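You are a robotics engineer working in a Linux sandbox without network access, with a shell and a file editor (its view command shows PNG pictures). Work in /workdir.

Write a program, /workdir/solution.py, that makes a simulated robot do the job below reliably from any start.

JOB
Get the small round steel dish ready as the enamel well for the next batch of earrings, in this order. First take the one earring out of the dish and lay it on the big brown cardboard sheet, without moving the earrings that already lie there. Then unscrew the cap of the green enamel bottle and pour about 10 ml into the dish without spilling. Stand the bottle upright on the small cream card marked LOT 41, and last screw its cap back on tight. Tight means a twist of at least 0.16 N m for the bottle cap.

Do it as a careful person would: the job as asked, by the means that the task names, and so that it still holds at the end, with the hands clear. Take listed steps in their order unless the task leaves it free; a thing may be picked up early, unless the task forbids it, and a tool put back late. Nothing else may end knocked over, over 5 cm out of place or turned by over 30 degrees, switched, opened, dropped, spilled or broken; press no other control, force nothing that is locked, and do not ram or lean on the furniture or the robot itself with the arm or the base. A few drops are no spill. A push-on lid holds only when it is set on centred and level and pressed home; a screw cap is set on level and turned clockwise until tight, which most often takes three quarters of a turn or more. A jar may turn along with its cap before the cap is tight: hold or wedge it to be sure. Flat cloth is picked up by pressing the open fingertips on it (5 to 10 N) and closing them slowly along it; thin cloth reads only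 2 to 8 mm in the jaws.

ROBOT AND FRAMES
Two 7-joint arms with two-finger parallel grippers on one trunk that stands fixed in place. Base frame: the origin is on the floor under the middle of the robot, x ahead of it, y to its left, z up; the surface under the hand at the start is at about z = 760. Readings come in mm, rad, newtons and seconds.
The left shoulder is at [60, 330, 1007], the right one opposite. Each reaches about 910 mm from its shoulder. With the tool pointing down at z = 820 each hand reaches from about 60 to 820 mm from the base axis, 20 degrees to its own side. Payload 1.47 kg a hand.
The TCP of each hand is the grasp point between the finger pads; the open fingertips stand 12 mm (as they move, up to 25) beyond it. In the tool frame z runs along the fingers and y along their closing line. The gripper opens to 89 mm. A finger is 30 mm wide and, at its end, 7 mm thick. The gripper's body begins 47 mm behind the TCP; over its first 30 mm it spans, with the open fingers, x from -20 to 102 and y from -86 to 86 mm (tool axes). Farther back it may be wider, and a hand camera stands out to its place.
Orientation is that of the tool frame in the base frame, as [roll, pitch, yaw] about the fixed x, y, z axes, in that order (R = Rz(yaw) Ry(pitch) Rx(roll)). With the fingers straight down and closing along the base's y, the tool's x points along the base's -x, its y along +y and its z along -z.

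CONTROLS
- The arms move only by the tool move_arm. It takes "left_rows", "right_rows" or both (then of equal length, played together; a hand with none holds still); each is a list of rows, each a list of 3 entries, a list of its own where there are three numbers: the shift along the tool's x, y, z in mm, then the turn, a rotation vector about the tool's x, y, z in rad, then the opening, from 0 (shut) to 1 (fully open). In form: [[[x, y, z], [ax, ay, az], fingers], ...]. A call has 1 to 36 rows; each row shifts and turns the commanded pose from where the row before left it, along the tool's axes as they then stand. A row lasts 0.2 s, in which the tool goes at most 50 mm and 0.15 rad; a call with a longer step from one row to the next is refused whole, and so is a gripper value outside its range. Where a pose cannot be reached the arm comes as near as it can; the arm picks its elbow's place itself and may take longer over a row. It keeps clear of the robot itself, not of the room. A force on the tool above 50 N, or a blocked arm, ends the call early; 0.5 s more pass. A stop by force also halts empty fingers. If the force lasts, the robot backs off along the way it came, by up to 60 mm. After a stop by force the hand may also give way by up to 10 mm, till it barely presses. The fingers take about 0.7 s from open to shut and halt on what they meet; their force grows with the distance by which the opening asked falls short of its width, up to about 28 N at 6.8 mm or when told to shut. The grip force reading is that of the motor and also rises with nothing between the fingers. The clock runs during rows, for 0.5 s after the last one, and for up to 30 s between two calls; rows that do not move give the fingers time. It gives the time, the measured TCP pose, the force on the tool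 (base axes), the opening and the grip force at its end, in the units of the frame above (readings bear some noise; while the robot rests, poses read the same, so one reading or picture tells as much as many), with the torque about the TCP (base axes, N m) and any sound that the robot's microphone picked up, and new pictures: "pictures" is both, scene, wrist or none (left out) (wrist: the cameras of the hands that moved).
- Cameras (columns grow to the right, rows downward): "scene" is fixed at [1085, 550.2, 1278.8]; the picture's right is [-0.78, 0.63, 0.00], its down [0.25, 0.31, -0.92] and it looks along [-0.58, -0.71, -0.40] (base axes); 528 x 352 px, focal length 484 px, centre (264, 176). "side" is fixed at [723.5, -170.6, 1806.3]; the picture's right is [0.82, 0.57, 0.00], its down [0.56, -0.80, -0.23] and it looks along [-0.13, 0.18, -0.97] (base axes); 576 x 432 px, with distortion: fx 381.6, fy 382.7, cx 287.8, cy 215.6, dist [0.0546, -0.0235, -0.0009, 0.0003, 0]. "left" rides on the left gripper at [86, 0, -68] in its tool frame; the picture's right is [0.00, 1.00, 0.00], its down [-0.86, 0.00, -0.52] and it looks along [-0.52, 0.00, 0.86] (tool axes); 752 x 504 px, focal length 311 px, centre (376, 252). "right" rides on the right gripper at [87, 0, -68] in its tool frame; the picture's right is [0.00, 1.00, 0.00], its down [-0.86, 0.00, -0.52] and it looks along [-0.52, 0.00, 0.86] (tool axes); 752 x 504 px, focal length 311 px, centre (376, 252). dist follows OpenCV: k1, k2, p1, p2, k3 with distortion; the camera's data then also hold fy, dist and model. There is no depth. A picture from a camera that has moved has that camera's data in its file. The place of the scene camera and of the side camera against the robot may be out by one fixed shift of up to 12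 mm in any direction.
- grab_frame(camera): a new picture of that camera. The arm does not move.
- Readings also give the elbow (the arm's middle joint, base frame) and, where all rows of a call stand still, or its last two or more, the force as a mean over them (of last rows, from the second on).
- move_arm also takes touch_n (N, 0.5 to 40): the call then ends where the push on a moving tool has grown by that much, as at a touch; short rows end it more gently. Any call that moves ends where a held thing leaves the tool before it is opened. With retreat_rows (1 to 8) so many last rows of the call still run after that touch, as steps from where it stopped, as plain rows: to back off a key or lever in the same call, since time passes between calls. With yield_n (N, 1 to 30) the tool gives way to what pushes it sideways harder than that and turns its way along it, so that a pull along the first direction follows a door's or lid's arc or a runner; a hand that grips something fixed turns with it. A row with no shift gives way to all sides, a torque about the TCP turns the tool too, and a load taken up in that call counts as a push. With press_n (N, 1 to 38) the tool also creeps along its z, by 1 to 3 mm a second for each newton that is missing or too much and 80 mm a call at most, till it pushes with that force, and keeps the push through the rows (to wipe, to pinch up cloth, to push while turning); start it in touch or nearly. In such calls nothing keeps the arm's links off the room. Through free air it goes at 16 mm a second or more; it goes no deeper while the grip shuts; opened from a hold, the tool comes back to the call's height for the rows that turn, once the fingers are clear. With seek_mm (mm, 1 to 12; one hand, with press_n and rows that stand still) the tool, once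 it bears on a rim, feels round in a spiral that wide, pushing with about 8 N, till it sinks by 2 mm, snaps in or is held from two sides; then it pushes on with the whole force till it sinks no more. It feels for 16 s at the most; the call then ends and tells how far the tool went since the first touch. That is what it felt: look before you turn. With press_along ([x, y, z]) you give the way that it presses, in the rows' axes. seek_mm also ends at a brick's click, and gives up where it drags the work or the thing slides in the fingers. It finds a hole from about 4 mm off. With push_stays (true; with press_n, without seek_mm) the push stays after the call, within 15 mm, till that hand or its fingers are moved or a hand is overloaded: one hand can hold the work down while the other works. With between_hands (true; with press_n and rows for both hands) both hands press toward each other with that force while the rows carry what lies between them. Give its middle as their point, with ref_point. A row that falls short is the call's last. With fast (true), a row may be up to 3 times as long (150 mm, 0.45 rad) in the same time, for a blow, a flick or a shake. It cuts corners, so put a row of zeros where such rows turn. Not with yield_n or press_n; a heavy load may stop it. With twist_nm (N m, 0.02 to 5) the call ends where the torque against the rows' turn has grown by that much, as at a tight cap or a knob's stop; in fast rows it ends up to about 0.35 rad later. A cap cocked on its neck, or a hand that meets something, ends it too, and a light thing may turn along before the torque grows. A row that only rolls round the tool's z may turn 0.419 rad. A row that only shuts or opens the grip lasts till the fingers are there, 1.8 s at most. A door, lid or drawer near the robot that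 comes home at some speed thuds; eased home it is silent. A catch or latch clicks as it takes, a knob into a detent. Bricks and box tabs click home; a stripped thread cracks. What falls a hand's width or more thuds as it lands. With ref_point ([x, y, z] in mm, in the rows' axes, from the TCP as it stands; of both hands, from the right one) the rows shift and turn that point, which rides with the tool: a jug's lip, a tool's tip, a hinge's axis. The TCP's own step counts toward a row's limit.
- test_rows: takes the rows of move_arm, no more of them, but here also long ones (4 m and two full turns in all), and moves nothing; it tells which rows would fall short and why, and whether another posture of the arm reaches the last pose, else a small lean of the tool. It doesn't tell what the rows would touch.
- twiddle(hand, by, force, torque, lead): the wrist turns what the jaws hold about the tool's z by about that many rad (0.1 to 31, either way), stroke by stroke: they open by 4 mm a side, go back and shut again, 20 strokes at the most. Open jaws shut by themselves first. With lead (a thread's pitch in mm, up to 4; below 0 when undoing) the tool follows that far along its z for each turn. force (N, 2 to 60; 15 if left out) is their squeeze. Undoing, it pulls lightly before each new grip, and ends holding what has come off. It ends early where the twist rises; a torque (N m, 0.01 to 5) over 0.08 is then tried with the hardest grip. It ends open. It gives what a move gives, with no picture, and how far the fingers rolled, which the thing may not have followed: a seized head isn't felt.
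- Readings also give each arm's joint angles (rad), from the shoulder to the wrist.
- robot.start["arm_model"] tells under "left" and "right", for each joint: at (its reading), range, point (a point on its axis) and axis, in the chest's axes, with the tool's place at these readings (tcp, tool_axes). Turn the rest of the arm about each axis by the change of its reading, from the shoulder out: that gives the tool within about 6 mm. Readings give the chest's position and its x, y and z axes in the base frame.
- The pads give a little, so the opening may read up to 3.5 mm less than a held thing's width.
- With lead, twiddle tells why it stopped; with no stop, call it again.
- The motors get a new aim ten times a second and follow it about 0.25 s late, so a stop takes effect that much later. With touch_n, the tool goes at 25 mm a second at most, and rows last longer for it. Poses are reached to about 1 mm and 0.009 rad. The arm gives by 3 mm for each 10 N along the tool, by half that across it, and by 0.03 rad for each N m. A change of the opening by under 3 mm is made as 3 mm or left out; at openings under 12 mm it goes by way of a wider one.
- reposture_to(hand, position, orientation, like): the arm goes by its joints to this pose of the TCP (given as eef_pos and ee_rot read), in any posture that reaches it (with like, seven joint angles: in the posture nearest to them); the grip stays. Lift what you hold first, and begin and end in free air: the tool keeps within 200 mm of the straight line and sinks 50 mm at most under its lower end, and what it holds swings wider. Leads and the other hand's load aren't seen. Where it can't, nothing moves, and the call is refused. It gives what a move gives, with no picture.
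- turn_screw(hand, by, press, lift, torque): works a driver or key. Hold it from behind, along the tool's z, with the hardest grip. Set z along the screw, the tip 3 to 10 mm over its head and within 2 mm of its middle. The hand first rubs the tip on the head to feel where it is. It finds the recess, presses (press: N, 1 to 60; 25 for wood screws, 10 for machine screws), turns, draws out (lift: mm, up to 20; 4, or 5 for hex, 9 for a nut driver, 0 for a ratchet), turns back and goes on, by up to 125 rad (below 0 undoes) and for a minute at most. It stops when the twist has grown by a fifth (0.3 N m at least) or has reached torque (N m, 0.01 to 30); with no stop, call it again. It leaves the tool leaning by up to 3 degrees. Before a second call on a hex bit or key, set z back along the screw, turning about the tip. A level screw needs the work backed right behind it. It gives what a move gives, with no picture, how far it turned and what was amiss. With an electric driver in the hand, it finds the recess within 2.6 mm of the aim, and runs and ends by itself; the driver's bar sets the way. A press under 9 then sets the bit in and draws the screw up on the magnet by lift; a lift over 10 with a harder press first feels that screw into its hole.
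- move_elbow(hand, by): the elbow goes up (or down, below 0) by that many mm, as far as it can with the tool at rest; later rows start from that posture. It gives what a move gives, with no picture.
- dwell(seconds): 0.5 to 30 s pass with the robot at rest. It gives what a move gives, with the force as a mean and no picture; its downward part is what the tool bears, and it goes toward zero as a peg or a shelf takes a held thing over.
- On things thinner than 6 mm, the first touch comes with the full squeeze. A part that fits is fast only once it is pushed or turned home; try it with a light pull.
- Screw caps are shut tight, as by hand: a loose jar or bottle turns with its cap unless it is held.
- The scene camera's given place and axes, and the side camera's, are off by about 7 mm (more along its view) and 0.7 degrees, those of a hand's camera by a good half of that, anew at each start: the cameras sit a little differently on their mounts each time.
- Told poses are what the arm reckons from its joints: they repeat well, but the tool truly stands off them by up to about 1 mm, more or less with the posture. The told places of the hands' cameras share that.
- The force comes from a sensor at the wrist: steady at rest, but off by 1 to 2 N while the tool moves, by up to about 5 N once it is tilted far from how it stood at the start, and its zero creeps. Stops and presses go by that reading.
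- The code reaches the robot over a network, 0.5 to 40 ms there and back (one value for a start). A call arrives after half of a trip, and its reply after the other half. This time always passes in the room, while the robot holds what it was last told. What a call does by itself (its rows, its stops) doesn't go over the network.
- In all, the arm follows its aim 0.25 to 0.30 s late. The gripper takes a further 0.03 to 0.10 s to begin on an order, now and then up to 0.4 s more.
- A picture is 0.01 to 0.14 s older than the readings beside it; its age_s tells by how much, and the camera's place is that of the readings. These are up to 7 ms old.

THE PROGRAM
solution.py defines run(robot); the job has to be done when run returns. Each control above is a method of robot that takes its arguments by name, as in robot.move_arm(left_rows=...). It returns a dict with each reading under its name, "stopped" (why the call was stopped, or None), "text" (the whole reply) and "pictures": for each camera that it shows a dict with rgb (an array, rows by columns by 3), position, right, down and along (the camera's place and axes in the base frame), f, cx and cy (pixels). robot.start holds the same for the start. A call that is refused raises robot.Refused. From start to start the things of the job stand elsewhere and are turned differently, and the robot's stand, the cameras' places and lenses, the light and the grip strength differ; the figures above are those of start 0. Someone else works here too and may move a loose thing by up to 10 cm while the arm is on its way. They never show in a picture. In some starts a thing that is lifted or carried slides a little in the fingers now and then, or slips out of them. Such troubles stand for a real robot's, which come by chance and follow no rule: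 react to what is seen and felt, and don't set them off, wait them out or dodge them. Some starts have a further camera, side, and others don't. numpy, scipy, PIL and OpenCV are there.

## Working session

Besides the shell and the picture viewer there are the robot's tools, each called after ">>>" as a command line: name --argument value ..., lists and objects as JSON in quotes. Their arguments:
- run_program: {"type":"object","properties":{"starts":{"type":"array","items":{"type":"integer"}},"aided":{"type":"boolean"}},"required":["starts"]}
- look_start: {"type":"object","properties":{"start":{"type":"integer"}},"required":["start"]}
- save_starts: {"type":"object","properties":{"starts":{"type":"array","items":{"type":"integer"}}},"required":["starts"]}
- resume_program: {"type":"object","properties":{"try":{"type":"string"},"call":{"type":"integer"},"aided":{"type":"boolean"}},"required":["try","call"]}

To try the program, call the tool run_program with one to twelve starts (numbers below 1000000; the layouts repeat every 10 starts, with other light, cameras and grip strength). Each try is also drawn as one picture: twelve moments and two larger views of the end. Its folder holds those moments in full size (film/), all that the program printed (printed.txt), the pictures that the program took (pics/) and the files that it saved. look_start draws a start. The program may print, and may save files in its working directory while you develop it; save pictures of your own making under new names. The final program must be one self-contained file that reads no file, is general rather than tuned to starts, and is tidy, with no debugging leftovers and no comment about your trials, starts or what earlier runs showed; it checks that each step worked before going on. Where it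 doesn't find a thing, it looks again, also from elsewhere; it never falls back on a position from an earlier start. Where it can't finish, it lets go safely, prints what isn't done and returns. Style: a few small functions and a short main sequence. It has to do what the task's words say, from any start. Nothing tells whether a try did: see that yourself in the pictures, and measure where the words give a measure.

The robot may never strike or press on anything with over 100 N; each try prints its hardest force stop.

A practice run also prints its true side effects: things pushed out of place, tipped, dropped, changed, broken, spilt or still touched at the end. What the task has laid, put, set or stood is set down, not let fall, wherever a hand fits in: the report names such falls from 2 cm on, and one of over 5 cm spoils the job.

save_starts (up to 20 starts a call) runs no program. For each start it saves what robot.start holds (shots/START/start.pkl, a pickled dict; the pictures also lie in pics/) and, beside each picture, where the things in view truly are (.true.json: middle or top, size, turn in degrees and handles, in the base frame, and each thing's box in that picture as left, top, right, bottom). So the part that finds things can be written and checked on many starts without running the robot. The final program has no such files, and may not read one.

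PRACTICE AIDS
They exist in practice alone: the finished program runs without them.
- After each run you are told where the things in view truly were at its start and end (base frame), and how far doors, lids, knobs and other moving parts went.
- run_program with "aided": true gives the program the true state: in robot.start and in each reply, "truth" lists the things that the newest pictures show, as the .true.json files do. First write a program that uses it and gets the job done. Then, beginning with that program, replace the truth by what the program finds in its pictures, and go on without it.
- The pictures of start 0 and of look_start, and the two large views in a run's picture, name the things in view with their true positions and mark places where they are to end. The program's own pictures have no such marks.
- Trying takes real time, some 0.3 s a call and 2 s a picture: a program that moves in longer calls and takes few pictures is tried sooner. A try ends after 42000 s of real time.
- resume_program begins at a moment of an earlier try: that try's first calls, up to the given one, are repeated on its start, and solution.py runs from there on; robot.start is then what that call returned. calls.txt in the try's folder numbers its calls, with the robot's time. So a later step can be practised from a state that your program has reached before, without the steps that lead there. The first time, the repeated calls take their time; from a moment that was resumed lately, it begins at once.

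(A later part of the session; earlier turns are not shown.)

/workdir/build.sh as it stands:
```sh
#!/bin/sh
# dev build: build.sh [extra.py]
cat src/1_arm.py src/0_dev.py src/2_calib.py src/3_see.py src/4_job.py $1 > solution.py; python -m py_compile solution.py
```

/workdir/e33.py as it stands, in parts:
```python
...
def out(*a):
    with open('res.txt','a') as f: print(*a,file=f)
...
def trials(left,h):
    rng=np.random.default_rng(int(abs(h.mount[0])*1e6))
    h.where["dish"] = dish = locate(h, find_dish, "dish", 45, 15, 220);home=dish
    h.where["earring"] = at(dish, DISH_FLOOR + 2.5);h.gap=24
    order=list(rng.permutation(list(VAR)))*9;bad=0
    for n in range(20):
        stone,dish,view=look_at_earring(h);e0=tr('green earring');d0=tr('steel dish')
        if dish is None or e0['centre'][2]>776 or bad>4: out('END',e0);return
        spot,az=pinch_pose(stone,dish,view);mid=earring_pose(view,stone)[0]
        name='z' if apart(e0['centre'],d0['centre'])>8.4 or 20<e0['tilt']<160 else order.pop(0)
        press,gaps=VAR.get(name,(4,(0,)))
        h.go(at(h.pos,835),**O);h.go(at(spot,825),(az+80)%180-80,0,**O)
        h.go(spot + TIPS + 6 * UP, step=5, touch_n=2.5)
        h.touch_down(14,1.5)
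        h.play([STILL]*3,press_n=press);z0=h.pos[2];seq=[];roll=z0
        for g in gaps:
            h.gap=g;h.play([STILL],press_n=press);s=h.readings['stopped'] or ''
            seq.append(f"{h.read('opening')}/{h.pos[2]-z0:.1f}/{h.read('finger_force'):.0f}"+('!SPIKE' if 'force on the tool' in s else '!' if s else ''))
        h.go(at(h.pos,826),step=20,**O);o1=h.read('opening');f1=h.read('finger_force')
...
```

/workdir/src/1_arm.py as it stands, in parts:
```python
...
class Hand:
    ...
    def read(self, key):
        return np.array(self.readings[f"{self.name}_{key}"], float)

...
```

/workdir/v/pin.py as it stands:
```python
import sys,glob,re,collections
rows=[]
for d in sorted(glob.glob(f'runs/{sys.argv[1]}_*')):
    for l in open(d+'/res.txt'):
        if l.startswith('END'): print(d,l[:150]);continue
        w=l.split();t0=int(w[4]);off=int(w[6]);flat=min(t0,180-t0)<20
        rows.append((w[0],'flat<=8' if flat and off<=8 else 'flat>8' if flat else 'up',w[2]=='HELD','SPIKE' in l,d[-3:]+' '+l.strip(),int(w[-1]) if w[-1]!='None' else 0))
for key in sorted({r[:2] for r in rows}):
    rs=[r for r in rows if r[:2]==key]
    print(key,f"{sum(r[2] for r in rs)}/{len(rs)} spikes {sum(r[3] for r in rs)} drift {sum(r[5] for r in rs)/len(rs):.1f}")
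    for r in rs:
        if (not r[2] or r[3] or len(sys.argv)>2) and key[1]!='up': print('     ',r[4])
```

>>> run_program --starts '[110,111,112,113,114,115,116,118]' --aided true

```text
start 110: the program ran to its end; ended at 566 s after 492 calls; force stops 1, the hardest at 50 N; side effects: earring dish was pushed out of place; picture: runs/054_start110/film.png
truly, at the start (base frame, mm): green earring middle [590.0, -61.0, 769.0], turned 90.0 degrees; cardboard sheet middle [758.0, -184.0, 762.0], turned 90.0 degrees; green enamel bottle middle [639.0, 145.0, 806.0], turned -72.0 degrees; steel dish middle [590.0, -60.0, 774.0], turned 90.0 degrees; lot card middle [480.0, 20.0, 760.0], turned 90.0 degrees; bottle cap middle [515.0, 330.0, 852.0], turned 90.0 degrees; bottle cap middle [570.0, 275.0, 852.0], turned 90.0 degrees; black enamel bottle middle [515.0, 330.0, 808.0], turned 90.0 degrees; bottle cap middle [575.0, 385.0, 852.0], turned 90.0 degrees; bottle cap middle [510.0, 450.0, 864.0], turned -90.0 degrees; yellow enamel bottle middle [570.0, 275.0, 808.0], turned 90.0 degrees; bottle cap middle [639.0, 145.0, 848.0], turned -72.0 degrees; white enamel bottle middle [575.0, 385.0, 808.0], turned 90.0 degrees; hardener bottle middle [510.0, 450.0, 814.0], turned -90.0 degrees; spray button middle [685.0, 86.0, 861.0], slid to -0.0 (shut 0.0, open 5.0); thinner spray bottle middle [685.0, 86.0, 805.0], turned 30.0 degrees
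truly, at the end (base frame, mm): green earring middle [669.0, -21.0, 769.0], turned 69.0 degrees; cardboard sheet middle [758.0, -184.0, 762.0], turned 90.0 degrees; green enamel bottle middle [639.0, 145.0, 806.0], turned -72.0 degrees; steel dish middle [672.0, -9.0, 774.0], turned 70.0 degrees; lot card middle [480.0, 20.0, 760.0], turned 90.0 degrees; red earring middle [713.0, -25.0, 772.0], turned -55.0 degrees; red earring middle [712.0, -34.0, 768.0], turned -22.0 degrees; red earring middle [715.0, -26.0, 769.0], turned -87.0 degrees; red earring middle [717.0, -12.0, 765.0], turned 136.0 degrees; red earring middle [712.0, -23.0, 762.0], turned 94.0 degrees; red earring middle [726.0, -18.0, 770.0], turned -125.0 degrees; red earring middle [723.0, -12.0, 770.0], turned 30.0 degrees; red earring middle [726.0, -39.0, 771.0], turned 82.0 degrees; red earring middle [716.0, -27.0, 764.0], turned -7.0 degrees; red earring middle [731.0, -17.0, 767.0], turned 179.0 degrees; red earring middle [713.0, -35.0, 762.0], turned -101.0 degrees
truly, parts that move: spray button slides from 0 (shut) to 5 (open) mm: -0 at the start, -0 to -0 on the way, -0 at the end
Done.

start 111: the program ran to its end; ended at 256 s after 224 calls; force stops 3, the hardest at 50 N; side effects: earring stock green is still touched; picture: runs/054_start111/film.png
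truly, at the start (base frame, mm): green earring middle [640.0, -60.0, 769.0], turned 90.0 degrees; cardboard sheet middle [808.0, -183.0, 762.0], turned 90.0 degrees; green enamel bottle middle [718.0, 210.0, 806.0], turned 7.0 degrees; steel dish middle [640.0, -60.0, 774.0], turned 90.0 degrees; lot card middle [532.0, 69.0, 760.0], turned -114.0 degrees; bottle cap middle [565.0, 330.0, 852.0], turned 90.0 degrees; bottle cap middle [620.0, 275.0, 852.0], turned 90.0 degrees; black enamel bottle middle [565.0, 330.0, 808.0], turned 90.0 degrees; bottle cap middle [560.0, 450.0, 864.0], turned -90.0 degrees; yellow enamel bottle middle [620.0, 275.0, 808.0], turned 90.0 degrees; bottle cap middle [625.0, 385.0, 852.0], turned 90.0 degrees; hardener bottle middle [560.0, 450.0, 814.0], turned -90.0 degrees; white enamel bottle middle [625.0, 385.0, 808.0], turned 90.0 degrees; bottle cap middle [718.0, 210.0, 848.0], turned 7.0 degrees; spray button middle [735.0, 87.0, 861.0], slid to -0.0 (shut 0.0, open 5.0); wooden stirrer middle [565.0, 547.0, 828.0], turned 90.0 degrees
truly, at the end (base frame, mm): green earring middle [503.0, -170.0, 797.0], turned 60.0 degrees; cardboard sheet middle [808.0, -183.0, 762.0], turned 90.0 degrees; green enamel bottle middle [718.0, 210.0, 806.0], turned 7.0 degrees; steel dish middle [666.0, -57.0, 774.0], turned 83.0 degrees; lot card middle [532.0, 69.0, 760.0], turned -114.0 degrees; bottle cap middle [565.0, 330.0, 852.0], turned 90.0 degrees; black enamel bottle middle [565.0, 330.0, 808.0], turned 90.0 degrees; bottle cap middle [560.0, 450.0, 864.0], turned -90.0 degrees; bottle cap middle [620.0, 275.0, 852.0], turned 90.0 degrees; bottle cap middle [625.0, 385.0, 852.0], turned 90.0 degrees; red earring middle [763.0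, -34.0, 762.0], turned -101.0 degrees; red earring middle [762.0, -33.0, 768.0], turned -22.0 degrees; red earring middle [763.0, -24.0, 772.0], turned -55.0 degrees; red earring middle [762.0, -23.0, 762.0], turned 94.0 degrees; hardener bottle middle [560.0, 450.0, 814.0], turned -90.0 degrees; red earring middle [772.0, -35.0, 766.0], turned -49.0 degrees
truly, parts that move: spray button slides from 0 (shut) to 5 (open) mm: -0 at the start, -0 to -0 on the way, -0 at the end
Done.

start 112: the program ran to its end; ended at 250 s after 214 calls; force stops 0; side effects: none; picture: runs/054_start112/film.png
truly, at the start (base frame, mm): cardboard sheet middle [758.0, -184.0, 762.0], turned 90.0 degrees; green enamel bottle middle [802.0, 65.0, 806.0], turned -55.0 degrees; steel dish middle [590.0, -60.0, 774.0], turned 90.0 degrees; lot card middle [483.0, -7.0, 760.0], turned 8.0 degrees; bottle cap middle [570.0, 275.0, 852.0], turned 90.0 degrees; bottle cap middle [515.0, 330.0, 852.0], turned 90.0 degrees; yellow enamel bottle middle [570.0, 275.0, 808.0], turned 90.0 degrees; spray button middle [685.0, 86.0, 861.0], slid to -0.0 (shut 0.0, open 5.0); black enamel bottle middle [515.0, 330.0, 808.0], turned 90.0 degrees; bottle cap middle [575.0, 385.0, 852.0], turned 90.0 degrees; thinner spray bottle middle [685.0, 86.0, 805.0], turned 30.0 degrees; bottle cap middle [510.0, 450.0, 864.0], turned -90.0 degrees; bottle cap middle [742.0, 125.0, 837.0], turned 90.0 degrees; white enamel bottle middle [575.0, 385.0, 808.0], turned 90.0 degrees
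truly, at the end (base frame, mm): green earring middle [576.0, -60.0, 773.0], turned 48.0 degrees; cardboard sheet middle [758.0, -184.0, 762.0], turned 90.0 degrees; green enamel bottle middle [802.0, 65.0, 806.0], turned -55.0 degrees; steel dish middle [601.0, -48.0, 774.0], turned 87.0 degrees; lot card middle [483.0, -7.0, 760.0], turned 8.0 degrees; bottle cap middle [515.0, 330.0, 852.0], turned 90.0 degrees; red earring middle [713.0, -25.0, 772.0], turned -55.0 degrees; red earring middle [712.0, -34.0, 768.0], turned -22.0 degrees; red earring middle [712.0, -23.0, 762.0], turned 94.0 degrees; red earring middle [717.0, -12.0, 765.0], turned 136.0 degrees; red earring middle [726.0, -39.0, 771.0], turned 82.0 degrees; red earring middle [726.0, -18.0, 770.0], turned -125.0 degrees; red earring middle [726.0, -34.0, 769.0], turned 25.0 degrees; red earring middle [731.0, -17.0, 767.0], turned 179.0 degrees; red earring middle [723.0, -12.0, 770.0], turned 30.0 degrees; red earring middle [732.0, -25.0, 765.0], turned -86.0 degrees
truly, parts that move: spray button slides from 0 (shut) to 5 (open) mm: -0 at the start, -0 to -0 on the way, -0 at the end
Done.

start 113: the program ran to its end; ended at 571 s after 486 calls; force stops 3, the hardest at 50 N; side effects: earring dish was pushed out of place; picture: runs/054_start113/film.png
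truly, at the start (base frame, mm): green earring middle [640.0, -110.0, 769.0], turned 90.0 degrees; cardboard sheet middle [808.0, -233.0, 762.0], turned 90.0 degrees; green enamel bottle middle [875.0, 190.0, 806.0], turned -125.0 degrees; steel dish middle [640.0, -110.0, 774.0], turned 90.0 degrees; lot card middle [530.0, -30.0, 760.0], turned 90.0 degrees; bottle cap middle [565.0, 280.0, 852.0], turned 90.0 degrees; bottle cap middle [620.0, 225.0, 852.0], turned 90.0 degrees; black enamel bottle middle [565.0, 280.0, 808.0], turned 90.0 degrees; bottle cap middle [560.0, 400.0, 864.0], turned -90.0 degrees; yellow enamel bottle middle [620.0, 225.0, 808.0], turned 90.0 degrees; bottle cap middle [625.0, 335.0, 852.0], turned 90.0 degrees; white enamel bottle middle [625.0, 335.0, 808.0], turned 90.0 degrees; hardener bottle middle [560.0, 400.0, 814.0], turned -90.0 degrees; spray button middle [735.0, 37.0, 861.0], slid to -0.0 (shut 0.0, open 5.0); wooden stirrer middle [565.0, 497.0, 828.0], turned 90.0 degrees; mixing cup middle [735.0, 270.0, 786.0], turned 90.0 degrees
truly, at the end (base frame, mm): green earring middle [741.0, -60.0, 769.0], turned 157.0 degrees; cardboard sheet middle [808.0, -233.0, 762.0], turned 90.0 degrees; green enamel bottle middle [875.0, 190.0, 806.0], turned -125.0 degrees; steel dish middle [728.0, -50.0, 774.0], turned 89.0 degrees; lot card middle [530.0, -30.0, 760.0], turned 90.0 degrees; spray button middle [735.0, 37.0, 861.0], slid to -0.0 (shut 0.0, open 5.0); red earring middle [762.0, -74.0, 772.0], turned -59.0 degrees; red earring middle [767.0, -62.0, 765.0], turned 136.0 degrees; red earring middle [773.0, -62.0, 770.0], turned 30.0 degrees; red earring middle [762.0, -72.0, 762.0], turned 94.0 degrees; red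 earring middle [776.0, -67.0, 770.0], turned -125.0 degrees; red earring middle [766.0, -76.0, 769.0], turned -94.0 degrees; red earring middle [762.0, -84.0, 768.0], turned -26.0 degrees; red earring middle [781.0, -67.0, 768.0], turned 179.0 degrees; thinner spray bottle middle [735.0, 37.0, 805.0], turned 30.0 degrees; red earring middle [766.0, -76.0, 764.0], turned -7.0 degrees
truly, parts that move: spray button slides from 0 (shut) to 5 (open) mm: -0 at the start, -0 to -0 on the way, -0 at the end
Done.

start 114: the program ran to its end; ended at 581 s after 496 calls; force stops 1, the hardest at 57 N; side effects: earring dish was pushed out of place; picture: runs/054_start114/film.png
truly, at the start (base frame, mm): green earring middle [590.0, -111.0, 769.0], turned 90.0 degrees; cardboard sheet middle [758.0, -234.0, 762.0], turned 90.0 degrees; green enamel bottle middle [828.0, 103.0, 806.0], turned -35.0 degrees; steel dish middle [590.0, -110.0, 774.0], turned 90.0 degrees; lot card middle [471.0, 1.0, 760.0], turned 84.0 degrees; bottle cap middle [515.0, 280.0, 852.0], turned 90.0 degrees; bottle cap middle [570.0, 225.0, 852.0], turned 90.0 degrees; black enamel bottle middle [515.0, 280.0, 808.0], turned 90.0 degrees; bottle cap middle [575.0, 335.0, 852.0], turned 90.0 degrees; yellow enamel bottle middle [570.0, 225.0, 808.0], turned 90.0 degrees; bottle cap middle [510.0, 400.0, 864.0], turned -90.0 degrees; white enamel bottle middle [575.0, 335.0, 808.0], turned 90.0 degrees; hardener bottle middle [510.0, 400.0, 814.0], turned -90.0 degrees; spray button middle [685.0, 36.0, 861.0], slid to -0.0 (shut 0.0, open 5.0); mixing cup middle [685.0, 270.0, 786.0], turned 90.0 degrees; wooden stirrer middle [515.0, 497.0, 828.0], turned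 90.0 degrees
truly, at the end (base frame, mm): green earring middle [649.0, -56.0, 769.0], turned 125.0 degrees; cardboard sheet middle [758.0, -234.0, 762.0], turned 90.0 degrees; green enamel bottle middle [828.0, 103.0, 806.0], turned -35.0 degrees; steel dish middle [651.0, -52.0, 774.0], turned 76.0 degrees; lot card middle [471.0, 1.0, 760.0], turned 84.0 degrees; spray button middle [685.0, 36.0, 861.0], slid to -0.0 (shut 0.0, open 5.0); thinner spray bottle middle [685.0, 36.0, 805.0], turned 30.0 degrees; red earring middle [713.0, -75.0, 772.0], turned -55.0 degrees; red earring middle [717.0, -62.0, 765.0], turned 136.0 degrees; red earring middle [712.0, -73.0, 762.0], turned 94.0 degrees; red earring middle [715.0, -76.0, 769.0], turned -87.0 degrees; red earring middle [712.0, -84.0, 768.0], turned -22.0 degrees; red earring middle [723.0, -62.0, 770.0], turned 30.0 degrees; red earring middle [726.0, -68.0, 770.0], turned -125.0 degrees; red earring middle [731.0, -67.0, 767.0], turned 179.0 degrees; red earring middle [716.0, -77.0, 764.0], turned -7.0 degrees
truly, parts that move: spray button slides from 0 (shut) to 5 (open) mm: -0 at the start, -0 to -0 on the way, -0 at the end
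Done.

start 115: the program ran to its end; ended at 137 s after 118 calls; force stops 0; side effects: earring stock green is still touched; picture: runs/054_start115/film.png
truly, at the start (base frame, mm): green earring middle [590.0, -111.0, 769.0], turned 90.0 degrees; cardboard sheet middle [758.0, -234.0, 762.0], turned 90.0 degrees; green enamel bottle middle [887.0, 88.0, 806.0], turned 13.0 degrees; steel dish middle [590.0, -110.0, 774.0], turned 90.0 degrees; lot card middle [471.0, 8.0, 760.0], turned -178.0 degrees; bottle cap middle [515.0, 280.0, 852.0], turned 90.0 degrees; bottle cap middle [570.0, 225.0, 852.0], turned 90.0 degrees; black enamel bottle middle [515.0, 280.0, 808.0], turned 90.0 degrees; bottle cap middle [575.0, 335.0, 852.0], turned 90.0 degrees; bottle cap middle [510.0, 400.0, 864.0], turned -90.0 degrees; yellow enamel bottle middle [570.0, 225.0, 808.0], turned 90.0 degrees; white enamel bottle middle [575.0, 335.0, 808.0], turned 90.0 degrees; hardener bottle middle [510.0, 400.0, 814.0], turned -90.0 degrees; spray button middle [685.0, 36.0, 861.0], slid to -0.0 (shut 0.0, open 5.0); mixing cup middle [685.0, 270.0, 786.0], turned 90.0 degrees; wooden stirrer middle [515.0, 497.0, 828.0], turned 90.0 degrees
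truly, at the end (base frame, mm): green earring middle [458.0, -217.0, 973.0], turned 173.0 degrees; cardboard sheet middle [758.0, -234.0, 762.0], turned 90.0 degrees; green enamel bottle middle [887.0, 88.0, 806.0], turned 13.0 degrees; steel dish middle [600.0, -111.0, 774.0], turned 91.0 degrees; lot card middle [471.0, 8.0, 760.0], turned -178.0 degrees; bottle cap middle [515.0, 280.0, 852.0], turned 90.0 degrees; bottle cap middle [510.0, 400.0, 864.0], turned -90.0 degrees; black enamel bottle middle [515.0, 280.0, 808.0], turned 90.0 degrees; bottle cap middle [575.0, 335.0, 852.0], turned 90.0 degrees; bottle cap middle [570.0, 225.0, 852.0], turned 90.0 degrees; hardener bottle middle [510.0, 400.0, 814.0], turned -90.0 degrees; white enamel bottle middle [575.0, 335.0, 808.0], turned 90.0 degrees; yellow enamel bottle middle [570.0, 225.0, 808.0], turned 90.0 degrees; wooden stirrer middle [515.0, 497.0, 828.0], turned 90.0 degrees; stick tin middle [515.0, 480.0, 795.0], turned 90.0 degrees; cigarette butt middle [575.0, -491.0, 767.0], turned -20.0 degrees
truly, parts that move: spray button slides from 0 (shut) to 5 (open) mm: -0 at the start, -0 to -0 on the way, -0 at the end
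Not done: t (the earring is not to be seen).

start 116: the program ran to its end; ended at 137 s after 120 calls; force stops 0; side effects: none; picture: runs/054_start116/film.png
truly, at the start (base frame, mm): cardboard sheet middle [758.0, -183.0, 762.0], turned 90.0 degrees; green enamel bottle middle [818.0, 239.0, 806.0], turned -128.0 degrees; steel dish middle [590.0, -60.0, 774.0], turned 90.0 degrees; lot card middle [488.0, -102.0, 760.0], turned 0.0 degrees; bottle cap middle [515.0, 330.0, 852.0], turned 90.0 degrees; bottle cap middle [570.0, 275.0, 852.0], turned 90.0 degrees; black enamel bottle middle [515.0, 330.0, 808.0], turned 90.0 degrees; bottle cap middle [575.0, 385.0, 852.0], turned 90.0 degrees; bottle cap middle [510.0, 450.0, 864.0], turned -90.0 degrees; yellow enamel bottle middle [570.0, 275.0, 808.0], turned 90.0 degrees; white enamel bottle middle [575.0, 385.0, 808.0], turned 90.0 degrees; hardener bottle middle [510.0, 450.0, 814.0], turned -90.0 degrees; spray button middle [685.0, 87.0, 861.0], slid to -0.0 (shut 0.0, open 5.0); wooden stirrer middle [515.0, 547.0, 828.0], turned 90.0 degrees; thinner spray bottle middle [685.0, 87.0, 805.0], turned 30.0 degrees; mixing cup middle [685.0, 320.0, 786.0], turned 90.0 degrees
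truly, at the end (base frame, mm): green earring middle [624.0, -12.0, 773.0], turned -141.0 degrees; cardboard sheet middle [758.0, -183.0, 762.0], turned 90.0 degrees; green enamel bottle middle [818.0, 239.0, 806.0], turned -128.0 degrees; steel dish middle [625.0, -38.0, 774.0], turned 90.0 degrees; lot card middle [488.0, -102.0, 760.0], turned 0.0 degrees; red earring middle [713.0, -24.0, 772.0], turned -55.0 degrees; red earring middle [712.0, -33.0, 768.0], turned -22.0 degrees; red earring middle [713.0, -34.0, 762.0], turned -101.0 degrees; red earring middle [712.0, -23.0, 762.0], turned 94.0 degrees; red earring middle [717.0, -12.0, 765.0], turned 136.0 degrees; red earring middle [726.0, -38.0, 771.0], turned 82.0 degrees; red earring middle [726.0, -17.0, 770.0], turned -125.0 degrees; red earring middle [723.0, -12.0, 770.0], turned 30.0 degrees; red earring middle [726.0, -34.0, 769.0], turned 25.0 degrees; thinner spray bottle middle [685.0, 87.0, 805.0], turned 30.0 degrees; red earring middle [732.0, -24.0, 765.0], turned -86.0 degrees
truly, parts that move: spray button slides from 0 (shut) to 5 (open) mm: -0 at the start, -0 to -0 on the way, -0 at the end
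Done.

start 118: the program ran to its end; ended at 575 s after 494 calls; force stops 0; side effects: earring dish was pushed out of place; picture: runs/054_start118/film.png
truly, at the start (base frame, mm): green earring middle [590.0, -60.0, 769.0], turned 90.0 degrees; cardboard sheet middle [758.0, -183.0, 762.0], turned 90.0 degrees; green enamel bottle middle [587.0, 220.0, 806.0], turned 35.0 degrees; steel dish middle [590.0, -60.0, 774.0], turned 90.0 degrees; lot card middle [480.0, 20.0, 760.0], turned 90.0 degrees; bottle cap middle [515.0, 330.0, 852.0], turned 90.0 degrees; bottle cap middle [570.0, 275.0, 852.0], turned 90.0 degrees; bottle cap middle [587.0, 220.0, 848.0], turned 35.0 degrees; black enamel bottle middle [515.0, 330.0, 808.0], turned 90.0 degrees; bottle cap middle [510.0, 450.0, 864.0], turned -90.0 degrees; bottle cap middle [575.0, 385.0, 852.0], turned 90.0 degrees; yellow enamel bottle middle [570.0, 275.0, 808.0], turned 90.0 degrees; white enamel bottle middle [575.0, 385.0, 808.0], turned 90.0 degrees; hardener bottle middle [510.0, 450.0, 814.0], turned -90.0 degrees; spray button middle [685.0, 87.0, 861.0], slid to -0.0 (shut 0.0, open 5.0); red earring middle [713.0, -24.0, 772.0], turned -55.0 degrees
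truly, at the end (base frame, mm): green earring middle [664.0, -28.0, 773.0], turned 65.0 degrees; cardboard sheet middle [758.0, -183.0, 762.0], turned 90.0 degrees; green enamel bottle middle [587.0, 220.0, 806.0], turned 35.0 degrees; steel dish middle [663.0, -26.0, 774.0], turned 91.0 degrees; lot card middle [480.0, 20.0, 760.0], turned 90.0 degrees; red earring middle [713.0, -24.0, 772.0], turned -55.0 degrees; red earring middle [712.0, -33.0, 768.0], turned -22.0 degrees; red earring middle [715.0, -25.0, 769.0], turned -87.0 degrees; red earring middle [726.0, -38.0, 771.0], turned 82.0 degrees; red earring middle [712.0, -23.0, 762.0], turned 94.0 degrees; red earring middle [726.0, -17.0, 770.0], turned -125.0 degrees; red earring middle [713.0, -34.0, 762.0], turned -101.0 degrees; red earring middle [717.0, -12.0, 765.0], turned 136.0 degrees; red earring middle [716.0, -26.0, 764.0], turned -7.0 degrees; red earring middle [731.0, -17.0, 767.0], turned 179.0 degrees; red earring middle [723.0, -12.0, 770.0], turned 30.0 degrees
truly, parts that move: spray button slides from 0 (shut) to 5 (open) mm: -0 at the start, -0 to -0 on the way, -0 at the end
Done.
```

```bash
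cd /workdir; python v/pin.py 054 | cut -c1-190
```

```text
runs/054_start111 END {'name': 'green earring', 'centre': [503.0, -170.0, 797.0], 'size': [15.0, 17.0, 6.0], 'yaw': 60.0, 'tilt': 25, 'foot_top_z': [789.0, 804.0]}

runs/054_start112 END {'name': 'green earring', 'centre': [576.0, -60.0, 773.0], 'size': [15.0, 17.0, 6.0], 'yaw': 48.0, 'tilt': 127, 'foot_top_z': [763.0, 783.0]}

runs/054_start116 END {'name': 'green earring', 'centre': [624.0, -12.0, 773.0], 'size': [15.0, 17.0, 6.0], 'yaw': -141.0, 'tilt': 134, 'foot_top_z': [764.0, 782.0]}

('base', 'flat<=8') 13/15 spikes 1 drift 5.6
      110 base 6 MISS t0 14 off 2 roll 791.9 | 2.3/2.8/25 | 2.3>0.0 f 24.2 rel [-13.0, -0.0, 27.0] t 166 drift 5
      113 base 8 HELD t0 14 off 1 roll 792.0 | 5.9/1.5/27!SPIKE | 5.9>5.9 f 26.8 rel [1.0, 2.0, -5.0] t 72 drift 13
      118 base 8 MISS t0 14 off 2 roll 791.7 | 0.0/-0.6/22 | 0.0>0.0 f 22.2 rel [-0.0, -22.0, 32.0] t 14 drift 4
('n8', 'flat<=8') 15/18 spikes 1 drift 5.0
      110 n8 17 MISS t0 166 off 3 roll 791.8 | 14.7/0.2/2 12.9/0.2/28 | 6.0>6.0 f 13.2 rel [-0.0, 1.0, -8.0] t 101 drift 3
      111 n8 0 MISS t0 14 off 0 roll 793.7 | 14.3/0.0/1 0.0/2.6/22!SPIKE | 0.0>0.0 f 21.6 rel [-7.0, 32.0, 33.0] t 14 drift 22
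      113 n8 13 MISS t0 14 off 2 roll 792.1 | 14.9/0.0/0 0.0/5.0/20! | 0.0>0.0 f 20.5 rel [-2.0, 9.0, 32.0] t 14 drift 4
('o20', 'flat<=8') 15/15 spikes 2 drift 6.6
      111 o20 4 HELD t0 166 off 1 roll 793.9 | 5.9/-0.5/26!SPIKE | 5.9>5.9 f 27.3 rel [-4.0, 1.0, -8.0] t 79 drift 8
      113 o20 1 HELD t0 14 off 3 roll 791.4 | 5.9/4.3/27!SPIKE | 5.9>5.9 f 26.7 rel [-2.0, 3.0, -2.0] t 55 drift 9
('s16', 'flat<=8') 14/17 spikes 1 drift 6.8
      110 s16 19 MISS t0 166 off 1 roll 791.8 | 15.2/0.2/3 10.8/0.0/0! 6.0/1.3/12 | 0.0>0.0 f 22.4 rel [3.0, 5.0, 17.0] t 166 drift 9
      113 s16 17 MISS t0 166 off 2 roll 792.0 | 15.2/0.0/0 12.4/0.4/0! 2.8/3.2/24 | 0.0>0.0 f 22.5 rel [6.0, -4.0, 19.0] t 14 drift 21
      114 s16 16 MISS t0 14 off 2 roll 791.6 | 15.6/-0.1/0 11.7/1.2/0! 0.0/1.1/20!SPIKE | 0.0>0.0 f 20.6 rel [3.0, -24.0, 33.0] t 14 drift 7
('s26', 'flat<=8') 10/15 spikes 1 drift 8.1
      112 s26 4 MISS t0 166 off 2 roll 792.6 | 15.2/0.4/0! 11.6/0.7/0 6.0/1.6/15 | 0.4>0.4 f 0.1 rel [-0.0, -14.0, 13.0] t 166 drift 9
      113 s26 10 MISS t0 14 off 3 roll 791.4 | 13.9/1.2/0! 12.1/1.0/1 0.0/-0.4/22 | 0.0>0.0 f 22.8 rel [3.0, 15.0, 14.0] t 14 drift 8
      113 s26 19 MISS t0 14 off 1 roll 791.9 | 15.2/0.2/2 9.3/0.3/0!SPIKE 6.5/2.5/26 | 5.6>5.6 f 25.9 rel [1.0, -3.0, -0.0] t 44 drift 8
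      116 s26 0 MISS t0 14 off 0 roll 792.5 | 14.8/0.6/0! 11.3/1.1/0! 3.5/1.8/25 | 2.3>0.0 f 1.4 rel [2.0, -13.0, 14.0] t 166 drift 9
      118 s26 10 MISS t0 14 off 3 roll 791.9 | 15.2/0.1/2 12.0/0.0/8 10.8/0.2/24 | 0.0>0.0 f 22.3 rel [1.0, -7.0, 11.0] t 14 drift 9
('z', 'flat>8') 12/16 spikes 1 drift 5.2
      111 z 1 HELD t0 14 off 13 roll 793.6 | 5.9/2.0/27!SPIKE | 5.9>5.9 f 26.8 rel [-6.0, 2.0, -2.0] t 70 drift 10
      112 z 5 MISS t0 166 off 16 roll 793.5 | 2.8/2.0/24 | 0.0>0.0 f 22.4 rel [3.0, -18.0, 24.0] t 92 drift 3
      114 z 18 MISS t0 14 off 16 roll 792.7 | 0.0/2.8/21 | 0.0>0.0 f 20.8 rel [5.0, -16.0, 24.0] t 131 drift 4
      116 z 1 MISS t0 166 off 11 roll 792.6 | 5.2/3.3/26 | 5.2>0.0 f 26.9 rel [18.0, -4.0, 27.0] t 14 drift 9
      116 z 2 MISS t0 14 off 18 roll 792.8 | 0.0/-1.0/22 | 0.0>0.0 f 22.8 rel [4.0, -20.0, 28.0] t 151 drift 5
('z', 'up') 4/9 spikes 0 drift 6.6
```

```bash
cd /workdir; tail -3 runs/054_start111/res.txt | cut -c1-170; tail -2 runs/054_start115/res.txt; grep -h "^o20\|^base" runs/054_*/res.txt | sort | cut -c1-150
```

```text
n8 6 HELD t0 14 off 2 roll 793.5 | 15.0/0.2/0 7.7/2.1/10 | 5.6>5.6 f 6.9 rel [-1.0, 4.0, 2.0] t 40 drift 6
s16 7 HELD t0 14 off 3 roll 793.5 | 15.7/0.1/3 8.8/1.7/0! 4.9/1.4/26 | 8.0>8.0 f 28.2 rel [-3.0, 4.0, -1.0] t 34 drift 10
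END {'name': 'green earring', 'centre': [503.0, -170.0, 797.0], 'size': [15.0, 17.0, 6.0], 'yaw': 60.0, 'tilt': 25, 'foot_top_z': [789.0, 804.0]}
n8 1 HELD t0 14 off 2 roll 791.9 | 14.3/0.1/0 5.9/-0.3/28 | 5.9>5.9 f 26.6 rel [-1.0, -1.0, -8.0] t 101 drift 4
s16 2 HELD t0 166 off 5 roll 792.0 | 15.0/-0.1/0 11.2/1.2/0! 6.6/3.6/27 | 5.6>5.6 f 26.5 rel [-5.0, -5.0, -2.0] t 75 drift 2
base 1 HELD t0 14 off 1 roll 791.9 | 6.0/0.6/27 | 6.0>6.0 f 26.7 rel [-1.0, 1.0, -5.0] t 76 drift 10
base 12 HELD t0 14 off 2 roll 792.0 | 6.0/-0.3/26 | 6.0>6.0 f 27.0 rel [-6.0, -1.0, -14.0] t 97 drift 9
base 13 HELD t0 14 off 1 roll 791.9 | 5.5/3.5/27 | 5.5>5.5 f 26.9 rel [2.0, -4.0, -1.0] t 48 drift 2
base 14 HELD t0 14 off 1 roll 791.9 | 6.0/3.9/27 | 6.0>6.0 f 26.4 rel [-0.0, -3.0, -1.0] t 54 drift 5
base 15 HELD t0 14 off 2 roll 792.1 | 5.6/-0.3/26 | 5.6>5.6 f 26.6 rel [5.0, 0.0, -25.0] t 80 drift 14
base 18 HELD t0 166 off 6 roll 792.0 | 5.5/3.6/28 | 5.5>5.5 f 26.5 rel [2.0, 3.0, -1.0] t 135 drift 7
base 2 HELD t0 14 off 1 roll 791.7 | 5.5/-0.4/27 | 5.5>5.5 f 26.1 rel [-4.0, 0.0, -14.0] t 80 drift 1
base 3 HELD t0 14 off 3 roll 791.9 | 5.6/3.7/27 | 5.6>5.6 f 26.8 rel [-2.0, 3.0, -2.0] t 52 drift 6
base 3 HELD t0 166 off 4 roll 791.7 | 5.9/-0.3/27 | 5.9>5.9 f 27.4 rel [-2.0, 0.0, -10.0] t 90 drift 1
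base 3 HELD t0 166 off 4 roll 793.0 | 5.6/3.5/27 | 5.6>5.6 f 26.3 rel [-2.0, -4.0, 0.0] t 138 drift 0
base 5 HELD t0 14 off 3 roll 793.6 | 5.6/3.6/27 | 5.6>5.6 f 26.2 rel [0.0, 3.0, 1.0] t 51 drift 0
base 6 MISS t0 14 off 2 roll 791.9 | 2.3/2.8/25 | 2.3>0.0 f 24.2 rel [-13.0, -0.0, 27.0] t 166 drift 5
base 8 HELD t0 14 off 1 roll 792.0 | 5.9/1.5/27!SPIKE | 5.9>5.9 f 26.8 rel [1.0, 2.0, -5.0] t 72 drift 13
base 8 HELD t0 166 off 1 roll 791.8 | 5.9/-0.2/27 | 5.9>5.9 f 27.0 rel [0.0, 1.0, -7.0] t 100 drift 7
base 8 MISS t0 14 off 2 roll 791.7 | 0.0/-0.6/22 | 0.0>0.0 f 22.2 rel [-0.0, -22.0, 32.0] t 14 drift 4
o20 0 HELD t0 14 off 1 roll 791.9 | 7.7/1.2/28 | 5.6>5.6 f 27.0 rel [-2.0, 4.0, -1.0] t 44 drift 4
o20 1 HELD t0 14 off 3 roll 791.4 | 5.9/4.3/27!SPIKE | 5.9>5.9 f 26.7 rel [-2.0, 3.0, -2.0] t 55 drift 9
o20 1 HELD t0 14 off 3 roll 791.7 | 7.1/2.0/28 | 5.5>5.5 f 26.6 rel [-2.0, 3.0, -0.0] t 42 drift 7
o20 10 HELD t0 14 off 5 roll 791.8 | 6.0/-0.1/27 | 6.0>6.0 f 27.0 rel [-2.0, 1.0, -6.0] t 76 drift 6
o20 12 HELD t0 14 off 2 roll 792.0 | 7.1/2.0/27 | 5.9>5.9 f 27.4 rel [-1.0, 3.0, -1.0] t 55 drift 5
o20 12 HELD t0 14 off 3 roll 791.7 | 7.7/2.2/28 | 6.4>6.4 f 26.8 rel [5.0, -2.0, -2.0] t 58 drift 9
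o20 13 HELD t0 166 off 3 roll 791.6 | 6.4/-0.1/27 | 6.4>6.4 f 27.5 rel [2.0, -0.0, -7.0] t 87 drift 8
o20 16 HELD t0 14 off 4 roll 791.9 | 6.0/-0.1/27 | 6.0>6.0 f 27.3 rel [-2.0, 1.0, -6.0] t 99 drift 2
o20 2 HELD t0 14 off 2 roll 791.6 | 5.9/0.0/15 | 5.9>5.9 f 15.4 rel [-2.0, -0.0, -7.0] t 95 drift 4
o20 2 HELD t0 166 off 4 roll 792.6 | 7.2/1.9/28 | 5.6>5.6 f 26.9 rel [1.0, -4.0, 0.0] t 128 drift 6
o20 4 HELD t0 14 off 1 roll 791.8 | 13.6/0.1/28 | 13.6>13.6 f 27.4 rel [0.0, 1.0, -3.0] t 5 drift 5
o20 4 HELD t0 166 off 1 roll 793.9 | 5.9/-0.5/26!SPIKE | 5.9>5.9 f 27.3 rel [-4.0, 1.0, -8.0] t 79 drift 8
o20 6 HELD t0 14 off 2 roll 791.9 | 7.1/1.6/28 | 5.6>5.6 f 26.2 rel [-0.0, 4.0, -0.0] t 42 drift 7
o20 7 HELD t0 14 off 2 roll 791.5 | 5.9/0.0/27 | 5.9>5.9 f 27.0 rel [1.0, 1.0, -7.0] t 103 drift 6
o20 7 HELD t0 14 off 4 roll 791.3 | 6.0/0.1/26 | 6.0>6.0 f 26.8 rel [2.0, -0.0, -7.0] t 89 drift 13
```

```bash
cd /workdir
python - <<'EOF'
s=open('e33.py').read()
import re
s=re.sub(r"VAR=\{.*\}","VAR={'base':(4,(0,)),'o12':(12,(0,)),'o20':(20,(0,))}",s)
s=s.replace("*9;bad=0","*12;bad=0").replace("range(20)","range(26)").replace("VAR.get(name,(4,(0,)))","VAR.get(name,(12,(0,)))")
s=s.replace("out('END',e0)","out('END',n and name,e0['centre'],e0['tilt'],bad)")
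# keep the dish near its place: close along a line that alternates
open('e34.py','w').write(s)
EOF
./build.sh e34.py
```

```text
(no output)
```

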